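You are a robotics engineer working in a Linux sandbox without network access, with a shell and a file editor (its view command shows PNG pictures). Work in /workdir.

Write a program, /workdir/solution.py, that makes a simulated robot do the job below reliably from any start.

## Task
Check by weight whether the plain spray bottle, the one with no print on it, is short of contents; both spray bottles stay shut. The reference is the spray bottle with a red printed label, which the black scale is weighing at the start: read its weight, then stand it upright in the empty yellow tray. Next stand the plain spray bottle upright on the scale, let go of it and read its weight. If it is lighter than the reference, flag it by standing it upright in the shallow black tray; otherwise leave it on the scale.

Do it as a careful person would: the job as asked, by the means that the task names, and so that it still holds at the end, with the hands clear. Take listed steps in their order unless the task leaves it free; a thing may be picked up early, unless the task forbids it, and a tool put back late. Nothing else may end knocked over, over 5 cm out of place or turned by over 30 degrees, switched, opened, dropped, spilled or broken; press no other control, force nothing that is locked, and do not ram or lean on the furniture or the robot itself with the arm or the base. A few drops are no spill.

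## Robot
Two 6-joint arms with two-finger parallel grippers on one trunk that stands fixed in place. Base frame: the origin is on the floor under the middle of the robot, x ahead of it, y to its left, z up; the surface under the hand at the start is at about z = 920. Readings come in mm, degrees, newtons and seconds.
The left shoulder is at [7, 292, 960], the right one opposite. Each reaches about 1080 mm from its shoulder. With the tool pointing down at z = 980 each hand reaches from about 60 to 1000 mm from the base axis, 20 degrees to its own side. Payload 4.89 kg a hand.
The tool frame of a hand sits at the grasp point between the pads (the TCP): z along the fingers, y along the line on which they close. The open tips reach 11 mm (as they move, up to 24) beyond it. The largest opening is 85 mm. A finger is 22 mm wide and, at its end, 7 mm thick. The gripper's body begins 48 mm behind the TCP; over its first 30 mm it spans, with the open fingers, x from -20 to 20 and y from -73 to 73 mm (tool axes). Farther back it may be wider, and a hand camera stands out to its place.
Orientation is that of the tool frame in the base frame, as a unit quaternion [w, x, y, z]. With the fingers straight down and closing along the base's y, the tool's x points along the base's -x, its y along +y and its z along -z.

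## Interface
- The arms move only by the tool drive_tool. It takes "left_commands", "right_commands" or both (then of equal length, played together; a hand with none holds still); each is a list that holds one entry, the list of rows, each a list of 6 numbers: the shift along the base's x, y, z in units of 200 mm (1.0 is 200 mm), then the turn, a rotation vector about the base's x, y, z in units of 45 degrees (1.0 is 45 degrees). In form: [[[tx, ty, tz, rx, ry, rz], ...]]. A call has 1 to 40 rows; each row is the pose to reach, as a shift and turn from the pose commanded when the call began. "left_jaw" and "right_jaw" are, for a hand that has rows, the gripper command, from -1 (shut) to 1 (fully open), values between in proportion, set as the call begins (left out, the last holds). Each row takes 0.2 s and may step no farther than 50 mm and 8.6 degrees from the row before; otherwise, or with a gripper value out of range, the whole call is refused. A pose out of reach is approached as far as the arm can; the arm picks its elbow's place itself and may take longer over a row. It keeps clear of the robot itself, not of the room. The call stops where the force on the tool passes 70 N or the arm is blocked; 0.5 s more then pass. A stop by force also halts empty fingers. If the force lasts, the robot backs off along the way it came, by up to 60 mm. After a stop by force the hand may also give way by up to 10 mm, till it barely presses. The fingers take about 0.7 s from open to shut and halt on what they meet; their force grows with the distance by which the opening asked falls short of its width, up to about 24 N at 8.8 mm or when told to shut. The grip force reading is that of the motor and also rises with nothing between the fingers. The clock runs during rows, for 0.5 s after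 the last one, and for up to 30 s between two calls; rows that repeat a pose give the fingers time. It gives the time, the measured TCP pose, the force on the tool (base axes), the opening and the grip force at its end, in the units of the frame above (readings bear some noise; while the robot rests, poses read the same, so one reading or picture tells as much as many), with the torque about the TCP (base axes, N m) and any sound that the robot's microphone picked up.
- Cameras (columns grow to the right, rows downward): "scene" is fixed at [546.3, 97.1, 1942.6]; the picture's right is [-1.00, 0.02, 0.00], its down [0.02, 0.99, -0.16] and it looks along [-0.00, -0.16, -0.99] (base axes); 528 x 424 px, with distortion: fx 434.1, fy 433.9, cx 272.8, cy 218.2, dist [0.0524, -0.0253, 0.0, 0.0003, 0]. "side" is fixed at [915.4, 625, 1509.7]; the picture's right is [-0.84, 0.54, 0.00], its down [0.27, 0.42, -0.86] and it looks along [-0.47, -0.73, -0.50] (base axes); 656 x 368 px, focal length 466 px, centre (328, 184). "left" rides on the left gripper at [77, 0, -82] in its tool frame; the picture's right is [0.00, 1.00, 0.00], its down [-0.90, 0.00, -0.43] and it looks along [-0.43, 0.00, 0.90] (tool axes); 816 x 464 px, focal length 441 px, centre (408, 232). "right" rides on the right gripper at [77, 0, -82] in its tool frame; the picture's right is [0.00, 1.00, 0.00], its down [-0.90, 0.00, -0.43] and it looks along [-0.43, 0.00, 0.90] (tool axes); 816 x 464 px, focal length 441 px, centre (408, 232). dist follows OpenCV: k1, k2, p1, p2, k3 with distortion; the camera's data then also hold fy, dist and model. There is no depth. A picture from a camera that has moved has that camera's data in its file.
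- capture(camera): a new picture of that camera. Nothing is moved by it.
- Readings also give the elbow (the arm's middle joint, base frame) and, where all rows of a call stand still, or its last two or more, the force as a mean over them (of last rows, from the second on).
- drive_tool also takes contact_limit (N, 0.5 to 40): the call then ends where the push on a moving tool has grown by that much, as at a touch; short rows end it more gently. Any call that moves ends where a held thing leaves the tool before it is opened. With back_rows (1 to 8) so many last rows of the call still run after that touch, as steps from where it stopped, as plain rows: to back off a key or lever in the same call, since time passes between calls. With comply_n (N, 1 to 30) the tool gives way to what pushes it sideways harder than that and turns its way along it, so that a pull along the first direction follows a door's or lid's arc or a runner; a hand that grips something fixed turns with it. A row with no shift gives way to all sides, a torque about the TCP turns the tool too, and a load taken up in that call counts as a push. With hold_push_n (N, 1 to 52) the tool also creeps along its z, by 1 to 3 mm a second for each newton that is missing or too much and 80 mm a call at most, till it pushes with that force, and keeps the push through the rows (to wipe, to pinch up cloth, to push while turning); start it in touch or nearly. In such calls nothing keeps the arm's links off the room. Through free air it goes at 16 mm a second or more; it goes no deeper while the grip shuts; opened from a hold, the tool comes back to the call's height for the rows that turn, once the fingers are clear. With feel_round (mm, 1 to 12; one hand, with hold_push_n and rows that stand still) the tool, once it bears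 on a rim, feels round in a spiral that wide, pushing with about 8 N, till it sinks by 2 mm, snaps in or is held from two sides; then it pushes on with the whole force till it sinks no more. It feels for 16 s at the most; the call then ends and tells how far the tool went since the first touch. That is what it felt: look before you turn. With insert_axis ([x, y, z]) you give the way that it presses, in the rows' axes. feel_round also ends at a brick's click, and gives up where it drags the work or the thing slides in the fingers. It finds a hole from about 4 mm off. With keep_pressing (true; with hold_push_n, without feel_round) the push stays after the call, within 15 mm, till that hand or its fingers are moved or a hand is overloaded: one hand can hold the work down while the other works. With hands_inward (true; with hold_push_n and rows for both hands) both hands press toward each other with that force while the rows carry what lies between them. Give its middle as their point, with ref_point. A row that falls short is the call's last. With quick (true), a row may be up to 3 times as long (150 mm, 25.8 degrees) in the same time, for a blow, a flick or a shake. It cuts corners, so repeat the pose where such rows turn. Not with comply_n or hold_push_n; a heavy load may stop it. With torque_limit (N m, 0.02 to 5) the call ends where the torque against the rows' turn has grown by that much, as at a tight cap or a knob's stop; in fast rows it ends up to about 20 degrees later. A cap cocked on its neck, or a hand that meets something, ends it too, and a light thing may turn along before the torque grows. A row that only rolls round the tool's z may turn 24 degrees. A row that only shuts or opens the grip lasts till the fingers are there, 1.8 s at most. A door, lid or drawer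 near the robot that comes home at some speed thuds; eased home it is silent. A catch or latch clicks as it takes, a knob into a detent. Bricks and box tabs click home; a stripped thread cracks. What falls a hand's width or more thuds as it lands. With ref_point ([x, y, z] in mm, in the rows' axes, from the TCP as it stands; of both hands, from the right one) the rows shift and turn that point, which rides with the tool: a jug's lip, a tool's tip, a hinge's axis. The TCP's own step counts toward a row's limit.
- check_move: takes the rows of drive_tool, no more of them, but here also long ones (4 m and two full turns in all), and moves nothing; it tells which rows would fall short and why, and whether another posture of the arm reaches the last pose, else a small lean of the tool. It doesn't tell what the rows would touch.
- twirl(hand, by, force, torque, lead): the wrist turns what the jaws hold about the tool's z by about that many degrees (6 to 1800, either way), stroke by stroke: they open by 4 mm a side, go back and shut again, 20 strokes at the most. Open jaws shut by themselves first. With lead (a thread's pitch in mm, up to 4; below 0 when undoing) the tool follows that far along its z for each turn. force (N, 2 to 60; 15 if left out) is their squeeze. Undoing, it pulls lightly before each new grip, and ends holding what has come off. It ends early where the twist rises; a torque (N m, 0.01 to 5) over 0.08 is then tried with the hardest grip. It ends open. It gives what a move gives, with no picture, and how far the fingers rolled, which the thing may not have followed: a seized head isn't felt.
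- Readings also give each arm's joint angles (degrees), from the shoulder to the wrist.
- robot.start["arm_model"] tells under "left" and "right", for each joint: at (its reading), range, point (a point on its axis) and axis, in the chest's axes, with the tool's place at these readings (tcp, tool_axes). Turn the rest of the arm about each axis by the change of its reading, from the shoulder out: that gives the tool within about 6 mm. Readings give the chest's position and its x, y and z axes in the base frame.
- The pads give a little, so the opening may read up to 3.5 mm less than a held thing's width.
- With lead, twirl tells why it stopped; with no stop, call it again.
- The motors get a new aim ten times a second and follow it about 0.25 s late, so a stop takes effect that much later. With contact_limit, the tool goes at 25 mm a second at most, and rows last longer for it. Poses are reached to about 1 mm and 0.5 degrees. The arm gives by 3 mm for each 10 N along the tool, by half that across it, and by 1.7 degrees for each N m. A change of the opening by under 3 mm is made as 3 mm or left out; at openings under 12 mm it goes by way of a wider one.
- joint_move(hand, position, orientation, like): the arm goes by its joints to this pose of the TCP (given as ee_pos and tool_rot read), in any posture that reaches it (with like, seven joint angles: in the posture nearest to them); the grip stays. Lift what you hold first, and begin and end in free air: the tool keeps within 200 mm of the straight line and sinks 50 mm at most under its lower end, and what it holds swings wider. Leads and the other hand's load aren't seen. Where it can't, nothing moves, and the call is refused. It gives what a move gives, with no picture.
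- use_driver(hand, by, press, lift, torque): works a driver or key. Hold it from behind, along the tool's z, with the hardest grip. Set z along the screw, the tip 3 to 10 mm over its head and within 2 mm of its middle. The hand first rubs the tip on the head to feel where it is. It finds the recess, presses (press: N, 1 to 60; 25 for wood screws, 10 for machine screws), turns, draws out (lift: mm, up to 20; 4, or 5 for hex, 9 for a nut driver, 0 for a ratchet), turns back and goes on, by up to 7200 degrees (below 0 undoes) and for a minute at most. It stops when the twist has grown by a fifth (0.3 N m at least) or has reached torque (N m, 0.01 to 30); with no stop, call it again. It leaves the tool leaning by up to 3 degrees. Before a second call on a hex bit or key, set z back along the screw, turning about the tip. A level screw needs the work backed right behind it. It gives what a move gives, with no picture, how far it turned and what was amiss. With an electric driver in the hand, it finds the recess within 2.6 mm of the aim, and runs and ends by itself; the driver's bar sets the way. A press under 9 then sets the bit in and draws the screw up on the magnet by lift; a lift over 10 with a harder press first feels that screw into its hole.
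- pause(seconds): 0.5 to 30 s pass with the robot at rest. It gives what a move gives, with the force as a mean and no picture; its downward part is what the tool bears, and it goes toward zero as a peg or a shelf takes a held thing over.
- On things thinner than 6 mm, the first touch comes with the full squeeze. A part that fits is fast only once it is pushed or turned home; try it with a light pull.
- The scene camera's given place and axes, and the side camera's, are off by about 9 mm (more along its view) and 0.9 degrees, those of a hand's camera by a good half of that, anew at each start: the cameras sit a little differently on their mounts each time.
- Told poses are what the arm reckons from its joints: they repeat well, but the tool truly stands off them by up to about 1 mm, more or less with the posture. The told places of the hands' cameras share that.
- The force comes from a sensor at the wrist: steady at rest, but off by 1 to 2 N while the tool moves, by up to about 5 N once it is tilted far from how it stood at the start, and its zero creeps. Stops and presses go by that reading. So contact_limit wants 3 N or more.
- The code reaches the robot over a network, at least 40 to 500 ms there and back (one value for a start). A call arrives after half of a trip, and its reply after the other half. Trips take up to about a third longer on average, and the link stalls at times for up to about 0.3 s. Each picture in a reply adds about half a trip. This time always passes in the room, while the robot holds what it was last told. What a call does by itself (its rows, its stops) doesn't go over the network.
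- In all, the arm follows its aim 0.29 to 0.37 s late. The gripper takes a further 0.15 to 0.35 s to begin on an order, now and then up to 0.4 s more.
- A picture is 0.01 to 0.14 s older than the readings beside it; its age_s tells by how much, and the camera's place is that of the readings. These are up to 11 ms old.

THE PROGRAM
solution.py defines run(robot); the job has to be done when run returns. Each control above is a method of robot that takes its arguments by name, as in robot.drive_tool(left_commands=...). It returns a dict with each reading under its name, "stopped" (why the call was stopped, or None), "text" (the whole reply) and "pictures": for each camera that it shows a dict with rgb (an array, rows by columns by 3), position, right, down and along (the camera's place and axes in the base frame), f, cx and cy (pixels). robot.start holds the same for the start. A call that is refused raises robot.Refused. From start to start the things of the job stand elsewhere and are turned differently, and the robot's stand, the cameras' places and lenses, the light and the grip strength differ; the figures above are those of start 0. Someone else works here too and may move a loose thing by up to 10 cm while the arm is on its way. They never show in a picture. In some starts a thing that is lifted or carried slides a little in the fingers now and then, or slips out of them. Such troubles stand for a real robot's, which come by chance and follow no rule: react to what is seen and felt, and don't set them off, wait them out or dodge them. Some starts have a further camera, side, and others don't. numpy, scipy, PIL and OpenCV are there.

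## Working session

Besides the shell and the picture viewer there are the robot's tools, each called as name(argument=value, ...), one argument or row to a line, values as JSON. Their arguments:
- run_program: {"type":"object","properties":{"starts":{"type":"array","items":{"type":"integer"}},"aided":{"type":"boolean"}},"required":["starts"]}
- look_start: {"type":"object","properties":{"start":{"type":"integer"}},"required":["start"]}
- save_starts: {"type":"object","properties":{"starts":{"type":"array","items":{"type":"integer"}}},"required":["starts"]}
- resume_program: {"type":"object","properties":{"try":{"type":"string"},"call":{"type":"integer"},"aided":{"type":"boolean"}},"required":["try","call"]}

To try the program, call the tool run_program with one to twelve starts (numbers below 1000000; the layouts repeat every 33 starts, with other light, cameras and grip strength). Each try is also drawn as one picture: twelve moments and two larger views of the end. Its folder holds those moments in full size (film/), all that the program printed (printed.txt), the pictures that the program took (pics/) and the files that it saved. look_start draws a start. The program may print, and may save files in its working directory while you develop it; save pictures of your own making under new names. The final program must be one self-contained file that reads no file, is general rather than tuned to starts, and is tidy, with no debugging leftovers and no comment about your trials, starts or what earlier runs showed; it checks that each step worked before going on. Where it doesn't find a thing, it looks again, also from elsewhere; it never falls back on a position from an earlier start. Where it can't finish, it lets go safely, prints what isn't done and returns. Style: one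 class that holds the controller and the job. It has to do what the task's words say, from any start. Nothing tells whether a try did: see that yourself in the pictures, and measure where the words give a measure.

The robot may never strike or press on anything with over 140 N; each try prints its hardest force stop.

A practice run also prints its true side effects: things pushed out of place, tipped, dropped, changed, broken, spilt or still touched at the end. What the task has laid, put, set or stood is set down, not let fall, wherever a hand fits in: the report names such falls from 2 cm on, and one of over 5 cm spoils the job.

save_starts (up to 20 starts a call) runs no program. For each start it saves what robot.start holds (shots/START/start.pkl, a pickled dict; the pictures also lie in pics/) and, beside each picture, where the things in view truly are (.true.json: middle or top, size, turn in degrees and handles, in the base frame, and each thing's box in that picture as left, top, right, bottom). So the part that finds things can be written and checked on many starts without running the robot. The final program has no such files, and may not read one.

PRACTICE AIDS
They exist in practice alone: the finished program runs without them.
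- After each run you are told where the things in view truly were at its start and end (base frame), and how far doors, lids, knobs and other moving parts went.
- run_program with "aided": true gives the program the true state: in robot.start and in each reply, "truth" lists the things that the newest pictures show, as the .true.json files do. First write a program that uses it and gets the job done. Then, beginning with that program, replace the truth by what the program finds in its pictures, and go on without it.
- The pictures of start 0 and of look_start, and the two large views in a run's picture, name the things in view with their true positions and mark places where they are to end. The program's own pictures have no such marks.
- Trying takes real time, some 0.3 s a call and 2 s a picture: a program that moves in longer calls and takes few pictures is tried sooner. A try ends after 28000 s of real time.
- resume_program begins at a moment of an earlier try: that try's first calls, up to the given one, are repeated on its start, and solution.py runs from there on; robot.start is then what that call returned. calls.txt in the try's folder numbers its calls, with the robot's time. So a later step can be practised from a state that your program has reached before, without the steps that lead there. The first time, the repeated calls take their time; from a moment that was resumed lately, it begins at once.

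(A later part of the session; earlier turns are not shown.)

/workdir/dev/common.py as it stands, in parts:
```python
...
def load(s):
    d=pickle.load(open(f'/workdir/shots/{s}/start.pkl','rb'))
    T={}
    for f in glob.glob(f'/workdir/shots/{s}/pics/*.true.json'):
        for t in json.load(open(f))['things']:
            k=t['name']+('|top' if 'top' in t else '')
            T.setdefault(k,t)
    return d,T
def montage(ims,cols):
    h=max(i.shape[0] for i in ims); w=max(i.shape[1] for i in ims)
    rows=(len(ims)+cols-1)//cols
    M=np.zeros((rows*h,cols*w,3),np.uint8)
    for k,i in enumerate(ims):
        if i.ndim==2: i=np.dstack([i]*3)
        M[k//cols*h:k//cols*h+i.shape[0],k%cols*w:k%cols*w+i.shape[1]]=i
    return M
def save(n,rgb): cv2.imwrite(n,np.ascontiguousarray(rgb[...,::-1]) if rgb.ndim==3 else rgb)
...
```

View /workdir/dev/m0.png

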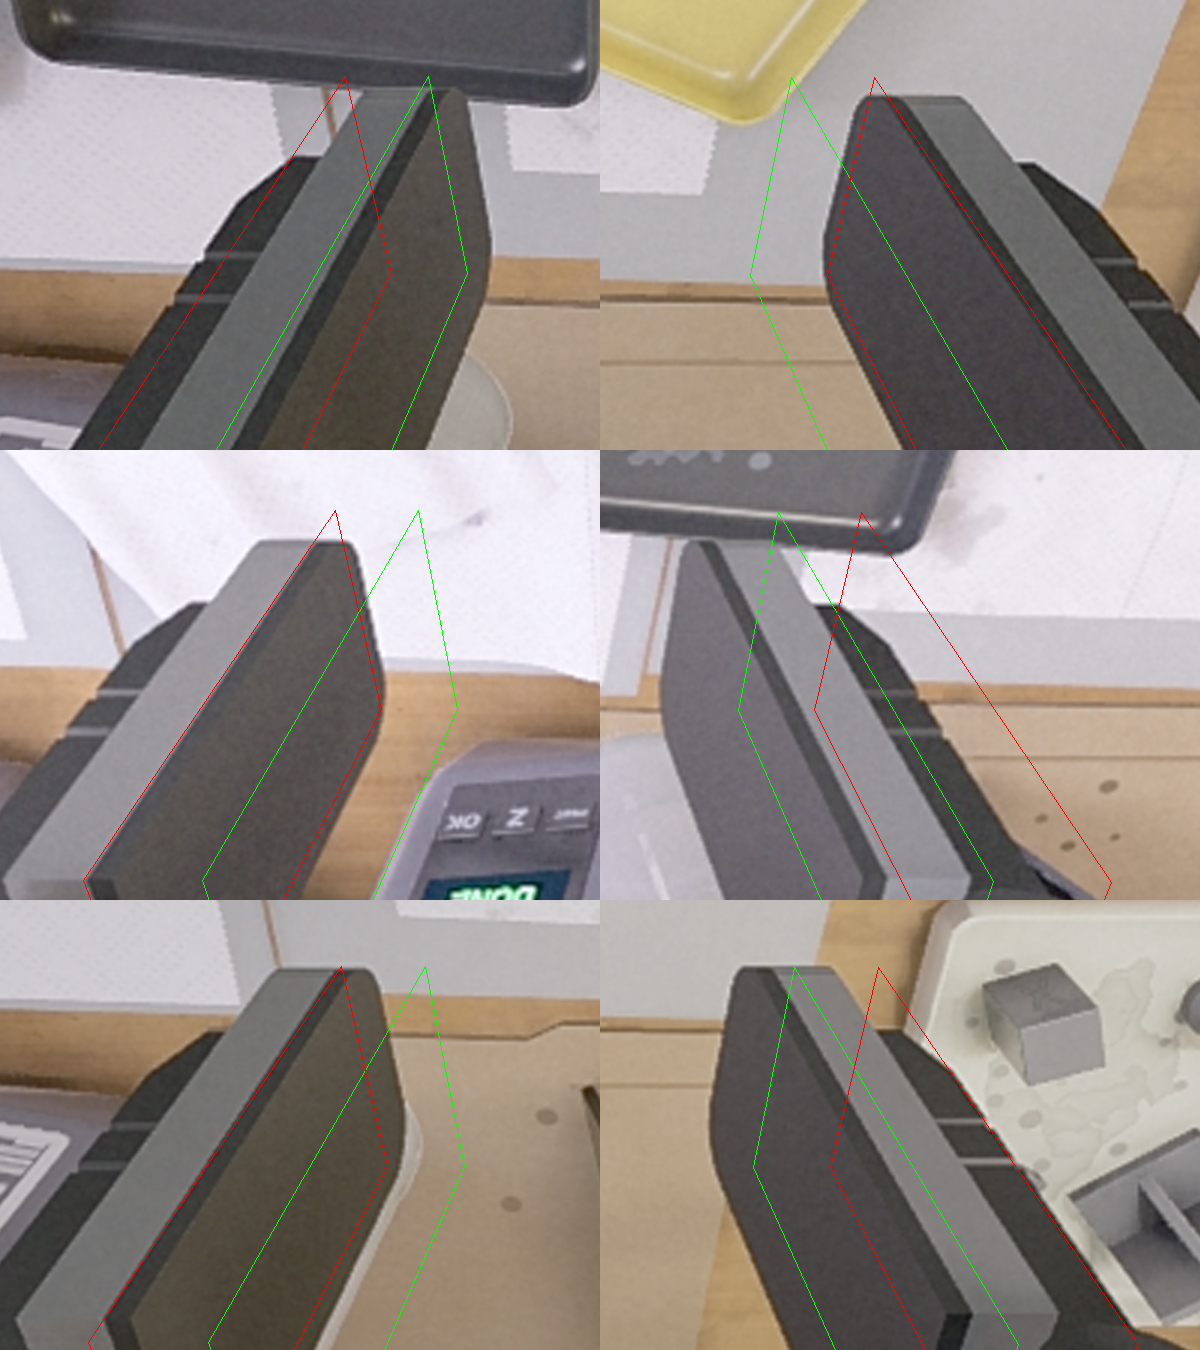

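View /workdir/dev/m0.png

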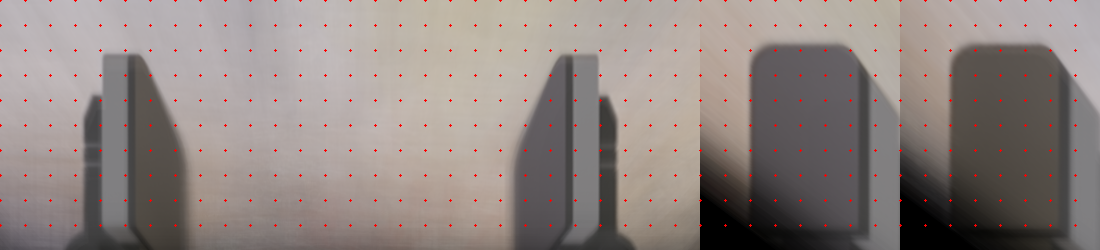

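```bash
cd /workdir; ls; ls dev runs; cat dev/common.py dev/lib.py dev/vis.py dev/cal.py dev/show.sh
```

```text
dev
pics
runs
shots
solution.py
start0
dev:
cal.py
common.py
lib.py
m0.png
m1.png
m2.png
show.sh
t1.py
vis.py

runs:
003_start0
004_start0
005_start0
005_start1
005_start16
005_start33
005_start4
006_start0
006_start33
007_start0
007_start33
import pickle, json, glob, os, numpy as np, cv2
def load(s):
    d=pickle.load(open(f'/workdir/shots/{s}/start.pkl','rb'))
    T={}
    for f in glob.glob(f'/workdir/shots/{s}/pics/*.true.json'):
        for t in json.load(open(f))['things']:
            k=t['name']+('|top' if 'top' in t else '')
            T.setdefault(k,t)
    return d,T
def montage(ims,cols):
    h=max(i.shape[0] for i in ims); w=max(i.shape[1] for i in ims)
    rows=(len(ims)+cols-1)//cols
    M=np.zeros((rows*h,cols*w,3),np.uint8)
    for k,i in enumerate(ims):
        if i.ndim==2: i=np.dstack([i]*3)
        M[k//cols*h:k//cols*h+i.shape[0],k%cols*w:k%cols*w+i.shape[1]]=i
    return M
def save(n,rgb): cv2.imwrite(n,np.ascontiguousarray(rgb[...,::-1]) if rgb.ndim==3 else rgb)
def label(im,t):
    im=np.ascontiguousarray(im).copy(); cv2.putText(im,str(t),(5,20),0,0.7,(0,0,0),4);cv2.putText(im,str(t),(5,20),0,0.7,(255,255,0),2); return im
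def pic(f):
    p=json.load(open(f[:-4]+'.json')); p={k:(np.array(v) if isinstance(v,list) else v) for k,v in p.items()}
    p['rgb']=np.ascontiguousarray(cv2.imread(f)[...,::-1]); return p
def project(p,X):
    d=np.asarray(X,float)-p['position']; z=d@p['along']; x=d@p['right']/z; y=d@p['down']/z
    if 'dist' in p:
        k1,k2,p1,p2,k3=p['dist']; r=x*x+y*y; g=1+r*(k1+r*(k2+r*k3))
        x,y=x*g+2*p1*x*y+p2*(r+2*x*x),y*g+p1*(r+2*y*y)+2*p2*x*y
    return np.stack([p['cx']+p['f']*x,p['cy']+p.get('fy',p['f'])*y],-1)
def plane(p,o,u,v,w,h):
    a,b=np.meshgrid(np.arange(w),np.arange(h))
    uv=project(p,np.array(o)+a[...,None]*np.array(u)+b[...,None]*np.array(v)).astype(np.float32)
    return cv2.remap(p['rgb'],uv[...,0],uv[...,1],cv2.INTER_CUBIC)
STARTS=sorted(int(os.path.basename(os.path.dirname(f))) for f in glob.glob('/workdir/shots/*/start.pkl'))
import numpy as np, pickle, json
from scipy.spatial.transform import Rotation as Rot
def aim(heading,dip):
    h,d=np.radians([heading,dip])
    z=np.array([np.cos(d)*np.cos(h),np.cos(d)*np.sin(h),-np.sin(d)]); y=np.array([-np.sin(h),np.cos(h),0])
    return Rot.from_matrix(np.column_stack([np.cross(y,z),y,z]))
class B:
    def __init__(s,robot):
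        s.r=robot; s.now=dict(robot.start); s.truth={}; s.upd(robot.start); s.n=0
    def upd(s,o):
        s.now.update({k:v for k,v in o.items() if k!='pictures'})
        t=o.get('truth')
        if t:
            if isinstance(t,dict): t=t.get('things',t)
            for x in t:
                s.truth[x['name']+('|top' if 'top' in x else '')]=x
        return o
    def pose(s,h):
        return np.array(s.now[h+'_ee_pos'],float),Rot.from_quat(s.now[h+'_tool_rot'],scalar_first=True)
    def go(s,h,p=None,R=None,jaw=None,step=40,hold=0,**kw):
        p0,R0=s.pose(h)
        p=p0 if p is None else np.array(p,float); R=R0 if R is None else R
        rv=(R*R0.inv()).as_rotvec(degrees=True)
        n=max(1,int(np.ceil(max(np.linalg.norm(p-p0)/step,np.linalg.norm(rv)/7))))
        rows=[list(np.r_[(p-p0)*k/n/200,rv*k/n/45]) for k in range(1,n+1)]
        rows+= [rows[-1]]*hold
        kw[h+'_commands']=[rows]
        if jaw is not None: kw[h+'_jaw']=jaw
        o=s.upd(s.r.drive_tool(**kw))
        print(h,'->',p.round(),'at',o[h+'_ee_pos'],'F',o[h+'_contact_force'],'M',o[h+'_moment'],'w',o[h+'_gripper_width'],o[h+'_finger_force'],'q',np.round(o[h+'_joint angles']).astype(int).tolist(),o['stopped'],'t',o['clock'],list(o['pictures']))
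        return o
    def snap(s,c):
        o=s.upd(s.r.capture(camera=c)); return o['pictures'][c]
import cv2
import numpy as np
from scipy import ndimage, optimize
from scipy.spatial.transform import Rotation

def project(pic, points):
    """Pixels at which a picture shows base-frame points."""
    d = np.asarray(points, float) - pic["position"]
    depth = np.maximum(d @ pic["along"], 5.0)
    x, y = d @ pic["right"] / depth, d @ pic["down"] / depth
    k1, k2 = pic.get("dist", (0, 0))[:2]
    r = np.minimum(x * x + y * y, 1.0)
    bend = 1 + r * (k1 + r * k2)
    return np.stack([pic["cx"] + pic["f"] * x * bend, pic["cy"] + pic.get("fy", pic["f"]) * y * bend], -1)

def sample(image, pixels):
    return ndimage.map_coordinates(image, [pixels[..., 1], pixels[..., 0]], order=1)

def grey(pic):
    return pic["rgb"].astype(np.float32).mean(2)

PAD_EDGES = (((-11, 0, 6), (-11, 0, -16), 0), ((-7, 0, 10), (7, 0, 10), 0), ((11, 1, 10), (11, 6, 10), 0),
             ((11, 1.3, 8), (11, 1.3, -20), 1), ((11, 7.6, 0), (11, 7.6, -20), -1))

def mount_error(view, opening, edges=PAD_EDGES):
    light = cv2.GaussianBlur(np.log(grey(view) + 12), (0, 0), 1.0)
    points, normals, signs = [], [], []
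    for side in (-1, 1):
        for a, b, sign in edges:
            line = (np.linspace(a, b, 10) + (0, opening / 2, 0)) * (1, side, 1)
            du, dv = np.diff(project(view, line[[0, -1]]), axis=0)[0]
            normal = np.array([dv, -du]) / np.hypot(du, dv)
            points += list(line)
            normals += [normal * np.sign(normal[0] * side or 1)] * 10
            signs += [sign] * 10
    points, normals, signs = np.array(points), np.array(normals), np.array(signs)

    def contrast(shifts, reach):
        uv = project(view, points - shifts[:, None])
        step = sample(light, uv + reach * normals) - sample(light, uv - reach * normals)
        return np.tanh(4 * np.where(signs, signs * step, abs(step))).mean(1)

    best = np.zeros(3)
    for span, count, reach in ((15, 25, 3), (2, 11, 2), (0.5, 7, 1.5)):
        grid = best + np.stack(np.meshgrid(*[np.linspace(-span, span, count)] * 3), -1).reshape(-1, 3)
        scores = contrast(grid, reach)
        best = grid[scores.argmax()]
    return best, scores.max()
from common import *
from scipy.spatial.transform import Rotation as Rot
from scipy import ndimage, optimize
def toolcam(d,h):
    p=dict(d['pictures'][h]); R=Rot.from_quat(d[h+'_tool_rot'],scalar_first=True).as_matrix(); t=np.array(d[h+'_ee_pos'])
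    p['position']=R.T@(p['position']-t)
    for k in ('right','down','along'): p[k]=R.T@p[k]
    return p
if __name__=='__main__':
    A=[]
    for s in STARTS:
        d,T=load(s)
        for h in ('left','right'):
            p=toolcam(d,h); A.append(np.r_[p['position'],p['along'],p['right'],p['f']])
    A=np.array(A); print(A.mean(0).round(3)); print(A.std(0).round(3))
    ims=[]
    for s,h in ((0,'left'),(33,'right'),(21,'left')):
        d,T=load(s); p=toolcam(d,h)
        im=cv2.resize(((p['rgb']/255.)**.6*255).astype(np.uint8),None,fx=3,fy=3,interpolation=cv2.INTER_CUBIC)
        for sg in (-1,1):
            for y in (42.6,49.6):
                q=project(p,[[11,sg*y,11],[-11,sg*y,11],[-11,sg*y,-26],[11,sg*y,-26]])*3+1
                cv2.polylines(im,[q.astype(np.int32)],True,(0,255,0) if y<45 else (255,0,0),1)
        ims.append(np.hstack([im[870:,300:900],im[870:,1550:2150]]))
    save('m0.png',np.vstack([i[:450] for i in ims]))
for d in $(ls -d /workdir/runs/* | tail -$1); do echo $d; cat $d/log.txt | cut -c1-${2:-130}; done
```

```bash
cd /workdir; cat solution.py; cat dev/t1.py; ls shots/0 shots/0/pics
```

```text
import numpy as np, pickle, json
from scipy.spatial.transform import Rotation as Rot
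def aim(heading,dip):
    h,d=np.radians([heading,dip])
    z=np.array([np.cos(d)*np.cos(h),np.cos(d)*np.sin(h),-np.sin(d)]); y=np.array([-np.sin(h),np.cos(h),0])
    return Rot.from_matrix(np.column_stack([np.cross(y,z),y,z]))
class B:
    def __init__(s,robot):
        s.r=robot; s.now=dict(robot.start); s.truth={}; s.upd(robot.start); s.n=0
    def upd(s,o):
        s.now.update({k:v for k,v in o.items() if k!='pictures'})
        t=o.get('truth')
        if t:
            if isinstance(t,dict): t=t.get('things',t)
            for x in t:
                s.truth[x['name']+('|top' if 'top' in x else '')]=x
        return o
    def pose(s,h):
        return np.array(s.now[h+'_ee_pos'],float),Rot.from_quat(s.now[h+'_tool_rot'],scalar_first=True)
    def go(s,h,p=None,R=None,jaw=None,step=40,hold=0,**kw):
        p0,R0=s.pose(h)
        p=p0 if p is None else np.array(p,float); R=R0 if R is None else R
        rv=(R*R0.inv()).as_rotvec(degrees=True)
        n=max(1,int(np.ceil(max(np.linalg.norm(p-p0)/step,np.linalg.norm(rv)/7))))
        rows=[list(np.r_[(p-p0)*k/n/200,rv*k/n/45]) for k in range(1,n+1)]
        rows+= [rows[-1]]*hold
        kw[h+'_commands']=[rows]
        if jaw is not None: kw[h+'_jaw']=jaw
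        o=s.upd(s.r.drive_tool(**kw))
        s.last=o
        return o
    def snap(s,c):
        o=s.upd(s.r.capture(camera=c)); return o['pictures'][c]
def jaw(w): return w/85*2-1
def run(robot):
    b=B(robot); n='labelled spray bottle'; log=open('log.txt','w')
    def T(tag=None):
        st=b.last['stopped']
        t=b.truth[n]; c=np.array(t['centre'])
        p=np.array(b.now['right_ee_pos'])
        if tag: print(tag,'rel',(c-p).round(),'yaw',t.get('yaw'),'tilt',t.get('tilt'),'foot',t.get('foot_top_z')[0],'Fz',b.now['right_contact_force'][2],'w',b.now['right_gripper_width'],b.now['right_finger_force'],st and st[:9],file=log,flush=True)
        return c
    for h in ('left','right'):
        p,R=b.pose(h); b.go(h,[p[0],p[1],1310])
    b.go('left',[300,480,1310])
    S=T(); 
    b.go('right',[S[0]-160,S[1],1310])
    def fwd(h): return np.array([np.cos(np.radians(h)),np.sin(np.radians(h)),0])
    for k in range(6):
        H=218; dip=[8,15][k%2]; h=b.truth[n]['yaw']+90-8
        h=max(h,-25)
        c=T(); g=c+[0,0,H-110]
        b.go('right',g-90*fwd(h)+[0,0,20],aim(h,dip),jaw=jaw(54)); 
        if k<2: b.snap('right')
        c=T(); g=c+[0,0,H-110]
        if b.truth[n]['tilt']>4: break
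        b.go('right',g-45*fwd(h))
        if k<2: b.snap('right')
        b.go('right',g,step=15); T(f'at{dip}')
        if k<2: b.snap('right')
        b.go('right',jaw=-1,hold=3); T('grip')
        if k<2: b.snap('right')
        b.go('right',g+[0,0,40],step=15); T('lift')
        b.go('right',g+[0,120,40],step=25); b.go('right',g+[0,0,40],aim(-5,dip),step=25); T('carry'); h=-5
        b.snap('right')
        b.go('right',[g[0],g[1],939+205],contact_limit=4,step=5); T('down')
        b.go('right',jaw=jaw(43),hold=2); T('loose')
        b.go('right',[g[0],g[1],939+216],step=5); T('sunk')
        b.go('right',jaw=jaw(54),hold=2); T('open')
        p,R=b.pose('right'); b.go('right',p-80*fwd(h),step=15); T('left')
from cal import *
import vis,time
A=[];ims=[];t=time.time()
for s in STARTS:
    d,T=load(s)
    for h in ('left','right'):
        p=toolcam(d,h); e,sc=vis.mount_error(p,d[h+'_gripper_width']); A.append(np.r_[e,sc,s,h=='right'])
        q=dict(p); q['position']=p['position']+e
        ims.append([plane(q,[11,-70,20],[0,.2,0],[0,0,-.2],700,250).astype(np.float32),plane(q,[-20,42.6,20],[.2,0,0],[0,0,-.2],200,250).astype(np.float32),plane(q,[-20,-42.6,20],[.2,0,0],[0,0,-.2],200,250).astype(np.float32)])
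A=np.array(A); print((time.time()-t)/len(A)); print(A[:,:4].mean(0),A[:,:4].std(0),abs(A[:,:3]).max(0)); print(A[A[:,3].argsort()][:8].round(2))
M=np.hstack([np.mean([i[k] for i in ims],0) for k in range(3)]); M=((M/255)**.6*255).astype(np.uint8)
for x in range(0,1100,25):
    for y in range(0,250,25): cv2.circle(M,(x,y),1,(255,0,0),-1)
save('m0.png',M)
shots/0:
pics
start.pkl

shots/0/pics:
000_left.json
000_left.png
000_left.true.json
000_right.json
000_right.png
000_right.true.json
000_scene.json
000_scene.png
000_scene.true.json
000_side.json
000_side.png
000_side.true.json
```

```bash
cd /workdir; cat shots/0/pics/000_scene.true.json | head -c 2500; ls runs/005_start0/pics runs/007_start0/pics; cd dev; python -c "
from common import *
d,T=load(0)
P=d['pictures']
save('m0.png',montage([P[k]['rgb'] for k in ('scene','side','left','right')],2))
"
```

```text
{"time_s": 0.0, "things": [{"name": "labelled spray bottle", "centre": [557.0, -275.0, 1049.0], "size": [85.0, 81.0, 220.0], "yaw": -92.0, "tilt": 1, "foot_top_z": [938.0, 1160.0], "box": [245, 90, 285, 147]}, {"name": "finished parts tray", "top": [532.0, 198.0, 925.0], "size": [180.0, 140.0], "yaw": 64.0}, {"name": "plain spray bottle", "centre": [783.0, -84.0, 1034.0], "size": [85.0, 81.0, 220.0], "yaw": -98.0, "tilt": 0, "foot_top_z": [924.0, 1144.0], "box": [143, 184, 190, 231]}, {"name": "bench scale pan", "top": [558.0, -280.0, 939.0], "size": [146.0, 140.0], "yaw": -90.0}, {"name": "draining tray", "top": [553.0, -72.0, 925.0], "size": [150.0, 140.0], "yaw": -96.0}, {"name": "spray head", "centre": [557.0, -252.0, 1083.0], "size": [97.0, 33.0, 260.0], "yaw": -92.0, "tilt": 1, "foot_top_z": [952.0, 1214.0], "box": [255, 70, 273, 121]}, {"name": "labelled spray bottle trigger", "centre": [558.0, -228.0, 1184.0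], "handles": [[558.0, -213.0, 1154.0]], "moves": "turns", "axis": [-1.0, 0.03, 0.0], "pivot": [558.0, -234.0, 1203.0], "now": -0.0, "shut_open": [0.0, 20.0], "box": [256, 101, 270, 133]}, {"name": "stained paper towel", "centre": [550.0, 113.0, 923.0], "corners": [[688.0, 249.0, 923.0], [421.0, 258.0, 923.0], [410.0, -21.0, 923.0], [679.0, -31.0, 923.0]], "top_z": 926.0, "own_corners": [[421.0, 258.0, 923.0], [410.0, -21.0, 923.0], [679.0, -31.0, 923.0], [688.0, 249.0, 923.0]], "lies_open": 1.0, "box": [212, 235, 332, 360]}, {"name": "finished parts tray", "centre": [532.0, 198.0, 933.0], "size": [200.0, 160.0, 20.0], "yaw": 64.0, "tilt": 0, "foot_top_z": [923.0, 943.0], "box": [231, 280, 322, 391]}, {"name": "silicone mat", "centre": [568.0, 153.0, 921.0], "corners": [[732.0, 382.0, 921.0], [420.0, 393.0, 921.0], [404.0, -76.0, 921.0], [716.0, -87.0, 921.0]], "top_z": 921.0, "own_corners": [[420.0, 393.0, 921.0], [404.0, -76.0, 921.0], [716.0, -87.0, 921.0], [732.0, 382.0, 921.0]], "lies_open": 1.0, "box": [192, 212, 334, 424]}, {"name": "bench scale tare button", "centre": [454.0, -334.0, 941.0], "handles": [[454.0, -334.0, 943.0]], "moves": "slides", "axis": [0.0, -0.02, -1.0], "now": -0.0, "shut_open": [0.0, 2.0], "box": [304, 103, 312, 111]}, {"name": "bench scale", "centre": [540.0, -280.0, 930.0], "size": [170.0, 220.0, 18.0], "yaw": -90.0, "tilt": 1, "foot_top_z": [920.0, 941.0], "box": [227, 96, 320, 166]}, {"name": "draining tray", "centre": [553.0, -72.0, 932.0], "size": [170.0, 160.0, 18.0], "yaw": -96.0, "tilt": 0, "foot_top_z": [9runs/005_start0/pics:
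000_left.json
000_left.png
000_right.json
000_right.png
000_scene.json
000_scene.png
000_side.json
000_side.png
005_scene.json
005_scene.png
006_scene.json
006_scene.png
009_right.json
009_right.png
010_scene.json
010_scene.png
012_scene.json
012_scene.png
017_scene.json
017_scene.png
019_scene.json
019_scene.png
020_scene.json
020_scene.png
022_scene.json
022_scene.png
024_scene.json
024_scene.png
026_scene.json
026_scene.png
029_scene.json
029_scene.png
030_scene.json
030_scene.png
032_scene.json
032_scene.png
034_scene.json
034_scene.png
039_scene.json
039_scene.png
041_scene.json
041_scene.png
043_scene.json
043_scene.png
044_scene.json
044_scene.png
046_scene.json
046_scene.png
048_scene.json
048_scene.png
050_scene.json
050_scene.png
053_scene.json
053_scene.png
055_right.json
055_right.png

runs/007_start0/pics:
000_left.json
000_left.png
000_right.json
000_right.png
000_scene.json
000_scene.png
000_side.json
000_side.png
007_right.json
007_right.png
010_right.json
010_right.png
012_right.json
012_right.png
014_right.json
014_right.png
019_right.json
019_right.png
028_right.json
028_right.png
030_right.json
030_right.png
032_right.json
032_right.png
035_right.json
035_right.png
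040_right.json
040_right.png
057_right.json
057_right.png
074_right.json
074_right.png
090_right.json
090_right.png
106_right.json
106_right.png
```

View /workdir/dev/m0.png

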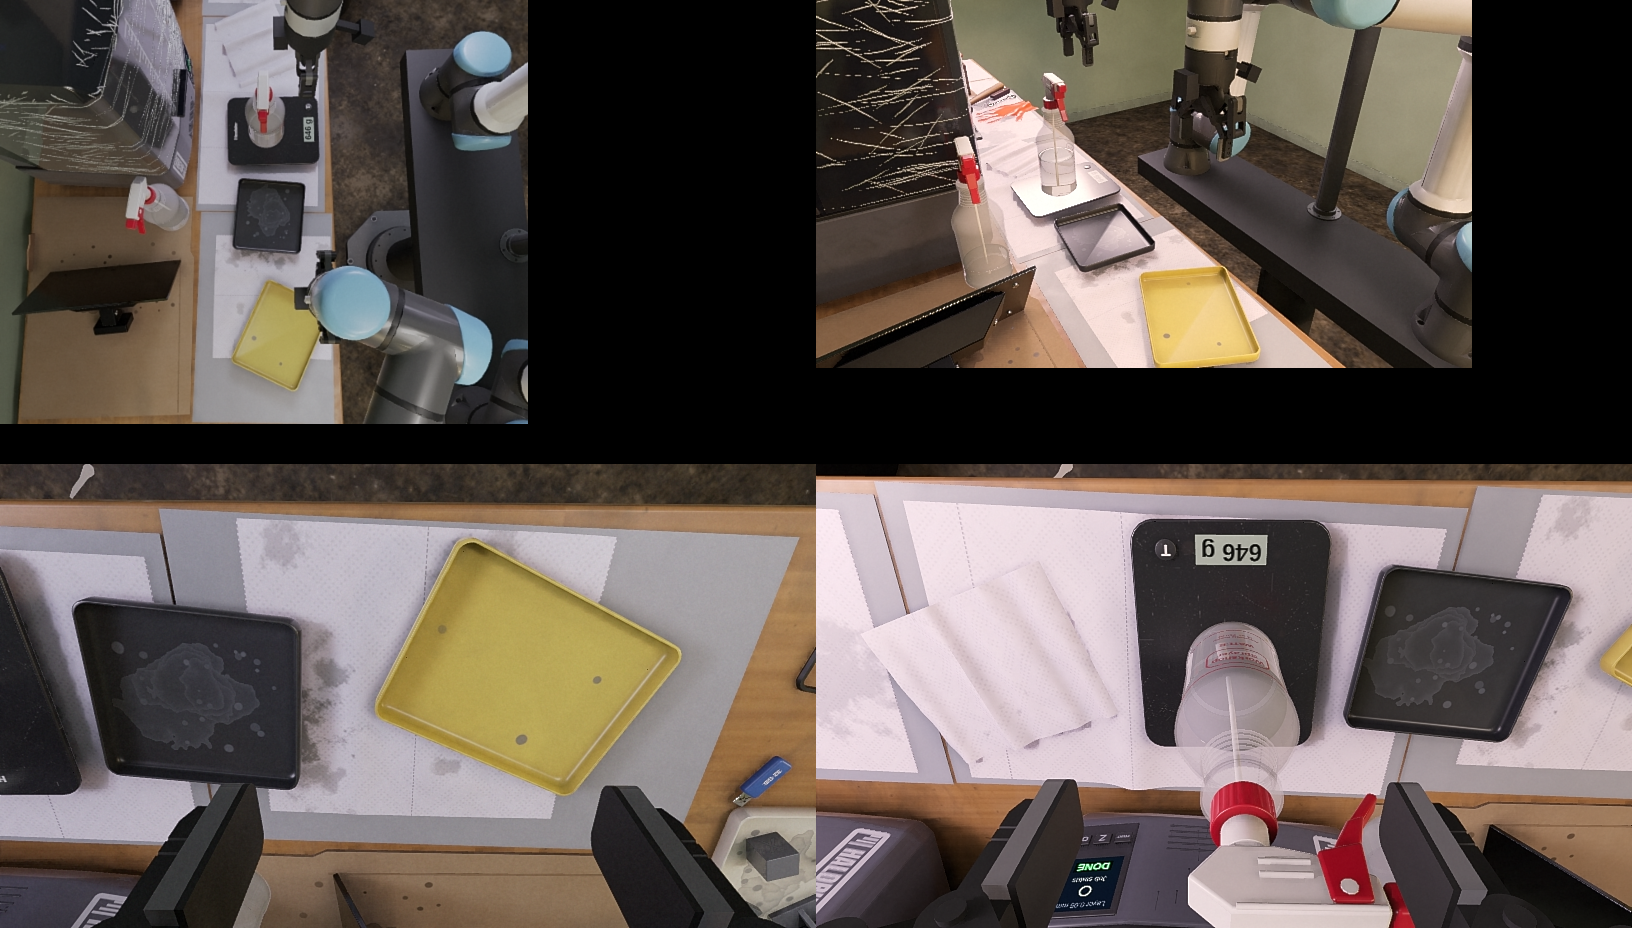

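```bash
cd /workdir/dev; df -h /workdir | tail -1; python -c "
from common import *
for s in range(33):
    d,T=load(s)
    g=lambda n:(T[n]['centre'][:2],T[n]['yaw'],T[n]['foot_top_z'][0]) if n in T else None
    f=lambda n:'%4d %4d %4d %3d'%(*g(n)[0],*g(n)[1:]) if n in T else ' '*18
    print('%2d'%s,*[f(n)+' |' for n in ('bench scale','labelled spray bottle','plain spray bottle','draining tray','finished parts tray')])
"; head -20 ../runs/007_start0/calls.txt | cut -c1-150
```

```text
/dev/vda        252G  1.9G   80G   3% /
 0  540 -280  -90 920 |  557 -275  -92 938 |  783  -84  -98 924 |  553  -72  -96 923 |  532  198   64 923 |
 1  590 -180  -90 920 |  608 -176  -92 938 |  833   16  -98 924 |  624   43  171 923 |  593  291 -127 923 |
 2  590 -230  -90 920 |  608 -227  -90 938 |  833  -34  -98 924 |  569  -29  -94 923 |                    |
 3  490 -230  -90 920 |  508 -227  -90 938 |  733  -34  -98 924 |  468  -32  -97 923 |  464  213  -67 923 |
 4  540 -130  -90 920 |  558 -126  -92 938 |  783   66  -98 924 |  505  123   87 923 |  521  335 -102 923 |
 5  540 -230  -90 920 |  560 -226  -92 938 |  783  -34  -98 924 |  519  -33  -96 923 |                    |
 6  490 -280  -90 920 |  508 -286  -90 939 |  733  -84  -98 924 |                    |                    |
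 7  490 -280  -90 920 |  512 -275  -94 938 |  733  -84  -98 924 |                    |                    |
 8  590 -230  -90 920 |  608 -228  -90 938 |  833  -34  -98 924 |                    |  546  231  -50 923 |
 9  540 -130  -90 920 |  558 -126  -90 938 |  783   66  -98 924 |                    |  526  318  -56 923 |
10  590 -230  -90 920 |  608 -226  -92 938 |  833  -34  -98 924 |  602  -27  163 923 |  568  225 -108 923 |
11  540 -230  -90 920 |  557 -226  -91 938 |  783  -34  -98 924 |                    |                    |
12  540 -230  -90 920 |  558 -226  -94 938 |  783  -34  -98 924 |                    |                    |
13  590 -280  -90 920 |  608 -277  -90 938 |  833  -84  -98 924 |  571  -80  -96 923 |                    |
14  590 -280  -90 920 |  608 -274  -90 938 |  833  -84  -98 924 |                    |  622  179  123 923 |
15  590 -330  -90 920 |  608 -326  -92 938 |  833 -134  -98 924 |                    |  544  181  131 923 |
16  590 -230  -90 920 |  608 -228  -90 938 |  833  -34  -98 924 |  641  -42   13 923 |  632  294 -160 922 |
17  540 -180  -90 920 |  557 -174  -91 938 |  783   16  -98 924 |  636   64  -95 923 |  489  326   42 923 |
18  540 -230  -90 920 |  558 -228  -90 938 |  783  -34  -98 924 |  612  -11   -8 923 |  573  216  160 923 |
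19  540 -180  -90 920 |  559 -174  -95 938 |  783   16  -98 924 |  633   21   93 923 |  529  305   30 923 |
20  590 -180  -90 920 |  607 -176  -91 938 |  833   16  -98 924 |  614   35  140 923 |  525  291  -10 923 |
21  540 -129  -90 920 |  559 -124  -90 938 |  783   66  -98 924 |                    |  510  384  180 923 |
22  540 -179  -90 920 |  559 -174  -93 938 |  783   16  -98 924 |  519   19  -94 923 |  598  243 -153 923 |
23  540 -180  -90 920 |  557 -175  -92 938 |  783   16  -98 924 |  532   55  -26 923 |  600  302 -179 923 |
24  490 -280  -90 920 |  508 -276  -90 938 |  733  -84  -98 924 |                    |                    |
25  590 -180  -90 920 |  608 -177  -90 938 |  833   16  -98 924 |  569   19  -94 923 |  547  301   64 923 |
26  590 -230  -90 920 |  608 -227  -90 938 |  833  -34  -98 924 |                    |  537  213    0 923 |
27  440 -180  -90 920 |  458 -176  -90 938 |  683   16  -98 924 |                    |                    |
28  440 -280  -90 920 |  458 -276  -91 938 |  683  -84  -98 924 |                    |                    |
29  440 -179  -90 920 |  456 -175  -92 938 |  683   16  -98 924 |                    |                    |
30  490 -230  -90 920 |  508 -226  -90 938 |  733  -34  -98 924 |                    |  466  229  122 923 |
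31  590 -180  -90 920 |  607 -176  -89 938 |  833   16  -98 924 |  609   39  -76 923 |  519  285  177 923 |
32  490 -330  -90 920 |  508 -328  -90 938 |  733 -134  -98 924 |  546 -115   62 923 |  497  172 -164 923 |
1 1.6 s drive_tool
2 2.8 s drive_tool
3 5.9 s drive_tool
4 7.4 s drive_tool
5 10.6 s drive_tool
6 10.9 s capture
7 12.3 s drive_tool
8 12.5 s capture
9 14.1 s drive_tool
10 14.4 s capture
11 16.8 s drive_tool
12 17.0 s capture
13 18.6 s drive_tool
14 20.5 s drive_tool
15 22.3 s drive_tool
16 22.6 s capture
17 25.6 s drive_tool
18 27.4 s drive_tool
19 28.5 s drive_tool
20 30.3 s drive_tool
```

```bash
cd /workdir; cat > solution.py <<'EOF'
import pickle
import numpy as np
from scipy.spatial.transform import Rotation

def aim(heading, dip):
    h, d = np.radians([heading, dip])
    z = np.array([np.cos(d) * np.cos(h), np.cos(d) * np.sin(h), -np.sin(d)])
    y = np.array([-np.sin(h), np.cos(h), 0])
    return Rotation.from_matrix(np.column_stack([np.cross(y, z), y, z]))
def way(h): return np.array([np.cos(np.radians(h)), np.sin(np.radians(h)), 0])
UP = np.array([0, 0, 1.0])
CAM = np.array([77, 0, -81.0])
L, P, Y, K, S = 'labelled spray bottle', 'plain spray bottle', 'finished parts tray', 'draining tray', 'bench scale'

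class Job:
    def __init__(s, robot):
        s.r = robot; s.now = {}; s.truth = {}; s.meta = []; s.log = open('log.txt', 'w'); s.note(robot.start)
    def say(s, *a): print('%5.1f' % s.now['clock'], *a, file=s.log, flush=True)
    def note(s, o):
        s.now.update(o)
        for x in o.get('truth') or []:
            if 'centre' in x:
                old = s.truth.get(x['name'])
                if old and np.linalg.norm(np.subtract(old['centre'], x['centre'])) > 8 and x['name'] != getattr(s, 'held', None):
                    s.say('MOVED', x['name'], old['centre'], x['centre'], old.get('yaw'), x.get('yaw'), x.get('tilt'))
                s.truth[x['name']] = x
        return o
    def pose(s, h):
        return np.array(s.now[h + '_ee_pos'], float), Rotation.from_quat(s.now[h + '_tool_rot'], scalar_first=True)
    def rows(s, h, p, R, step):
        p0, R0 = s.pose(h)
        shift = np.zeros(3) if p is None else np.asarray(p, float) - p0
        turn = np.zeros(3) if R is None else (R * R0.inv()).as_rotvec(degrees=True)
        n = int(max(np.linalg.norm(shift) / step, np.linalg.norm(turn) / min(8, step / 4))) + 1
        return np.arange(1, n + 1)[:, None] / n * np.r_[shift / 200, turn / 45]
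    def move(s, h, p=None, R=None, step=45, jaw=None, hold=0, **kw):
        if jaw is not None: kw[h + '_jaw'] = jaw / 85 * 2 - 1
        while True:
            rows = s.rows(h, p, R, step).tolist(); rows += [rows[-1]] * hold
            o = s.note(s.r.drive_tool(**{h + '_commands': [rows[:40]]}, **kw))
            if o['stopped'] or len(rows) <= 40: break
        p1, R1 = s.pose(h)
        if o['stopped'] and 'contact_limit' not in kw: s.say('STOP', h, o['stopped'], o['text'][-300:])
        elif 'contact_limit' not in kw and ((p is not None and np.linalg.norm(p1 - p) > 4) or (R is not None and (R1 * R.inv()).magnitude() > .04)):
            s.say('SHORT', h, np.round(p), p1, R is not None and round(np.degrees((R1 * R.inv()).magnitude())), o[h + '_joint angles'])
        return o
    def snap(s, cam, tag):
        o = s.note(s.r.capture(camera=cam))
        s.meta.append(dict(tag=tag, cam=cam, now={k: v for k, v in s.now.items() if k not in ('pictures', 'text', 'truth')}, truth=dict(s.truth), seen=[x['name'] for x in o['truth']]))
        pickle.dump(s.meta, open('meta.pkl', 'wb'))
    def foot(s, n):
        t = s.truth[n]; return np.array([*t['centre'][:2], t['foot_top_z'][0]])
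    def watch(s, p, tag):
        cam = np.array([max(p[0] - 120, 300), p[1] + 330, 1410]); d = p + 100 * UP - cam
        R = aim(np.degrees(np.arctan2(d[1], d[0])), 25.5 + np.degrees(np.arctan2(-d[2], np.hypot(*d[:2]))))
        s.move('left', cam - R.apply(CAM), R); s.snap('left', tag)
    def read(s, tag):
        c = s.foot(S); s.move('right', [c[0] - 145, c[1], 1130], aim(0, 90)); s.snap('right', tag)
    def rel(s, n):
        t = s.truth[n]; return (np.array(t['centre']) - s.pose('right')[0]).round(), t['tilt'], s.now['right_gripper_width'], s.now['right_contact_force'][2]
    def pick(s, n):
        f = s.foot(n); h = max(s.truth[n]['yaw'] + 90 - 8, -25)
        s.move('right', f + 278 * UP - 140 * way(h), aim(h, 45), jaw=54); s.snap('right', 'far ' + n); s.snap('scene', 'far ' + n)
        for back, up in ((85, 15), (40, 0), (0, 0)):
            if s.truth[n]['tilt'] > 5: raise RuntimeError('fallen')
            f = s.foot(n); h = s.truth[n]['yaw'] + 90 - 8
            s.move('right', f + (218 + up) * UP - back * way(h), aim(h, 10), step=45 if back > 50 else 20); s.snap('right', f'near{back} ' + n)
        s.move('right', jaw=0, hold=3); s.held = n; s.snap('right', 'grip ' + n)
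        g = f + 218 * UP
        s.move('right', [g[0], g[1], 975 + 218], step=15, hold=2); s.snap('right', 'lift ' + n); s.say('lift', n, *s.rel(n))
        return h
    def put(s, n, where, floor, h, via=()):
        z = 975 + 218
        for v, hv in via:
            s.move('right', [v[0], v[1], z], aim(hv, 10), step=28); s.check(n)
        t = where()
        s.move('right', [t[0], t[1], z], aim(h, 10), step=28); s.check(n); s.snap('right', 'carried ' + n); s.snap('left', 'hover ' + n); s.snap('scene', 'hover ' + n)
        s.say('carried', *s.rel(n))
        t = where()
        s.move('right', [t[0], t[1], floor + 218 + 22], step=15); s.check(n)
        o = s.move('right', [t[0], t[1], floor + 205], step=5, contact_limit=4); s.say('down', s.pose('right')[0] - [t[0], t[1], floor], o['stopped'])
        s.move('right', jaw=43, hold=2); s.move('right', [t[0], t[1], floor + 216], step=5); s.move('right', jaw=54, hold=2)
        s.move('right', s.pose('right')[0] - 85 * way(h), step=20); s.snap('right', 'left ' + n); s.held = None; s.snap('left', 'placed ' + n)
        s.say('placed', s.foot(n) - t, s.truth[n]['tilt'])
    def check(s, n):
        if s.now['right_gripper_width'] < 25 or s.now['stopped']:
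            s.held = None; s.r.pause(seconds=2); s.snap('left', 'lost ' + n); s.snap('scene', 'lost ' + n); s.say('LOST', s.truth[n], s.now['right_gripper_width']); raise RuntimeError('lost')
    def run(s):
        for h in ('left', 'right'):
            p, R = s.pose(h); s.move(h, [p[0], p[1], 1320])
        s.move('left', [330, 260, 1330], aim(0, 90)); s.move('right', [330, -200, 1330], aim(0, 90))
        for c in ('left', 'right', 'scene'): s.snap(c, 'survey')
        s.read('read1')
        s.watch(s.foot(Y), 'yellow')
        pan = lambda: s.foot(S) + 18 * way(s.truth[S]['yaw'] + 90)
        h = s.pick(L)
        t = s.foot(Y); h2 = min(np.degrees(np.arctan2(t[1] + 420, t[0] - 60)) - 25, 45)
        s.put(L, lambda: s.foot(Y), 926, h2)
        p, R = s.pose('right')
        s.move('right', p - 30 * way(h2) + 90 * UP, aim(h2, 45))
        f = s.foot(P); s.move('right', [min(p[0], f[0] - 250), f[1], 1290], aim(0, 55)); s.snap('right', 'seek ' + P)
        s.watch(pan(), 'scale')
        h = s.pick(P); f = s.foot(P)
        s.put(P, pan, 939, -8, [(f - 110 * way(h), h)])
        s.read('read2')
        h = s.pick(P)
        s.watch(s.foot(K), 'black')
        t = s.foot(K); h2 = min(np.degrees(np.arctan2(t[1] + 420, t[0] - 60)) - 35, 45)
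        s.put(P, lambda: s.foot(K), 926, h2)
        s.move('right', s.pose('right')[0] - 30 * way(h2) + 120 * UP, aim(h2, 60))
        s.snap('right', 'end'); s.snap('scene', 'end')

def run(robot):
    job = Job(robot)
    try: job.run()
    except (RuntimeError, robot.Refused) as e: job.say('ABORT', e)
EOF
cp solution.py dev/aided1.py
```

```text
(no output)
```

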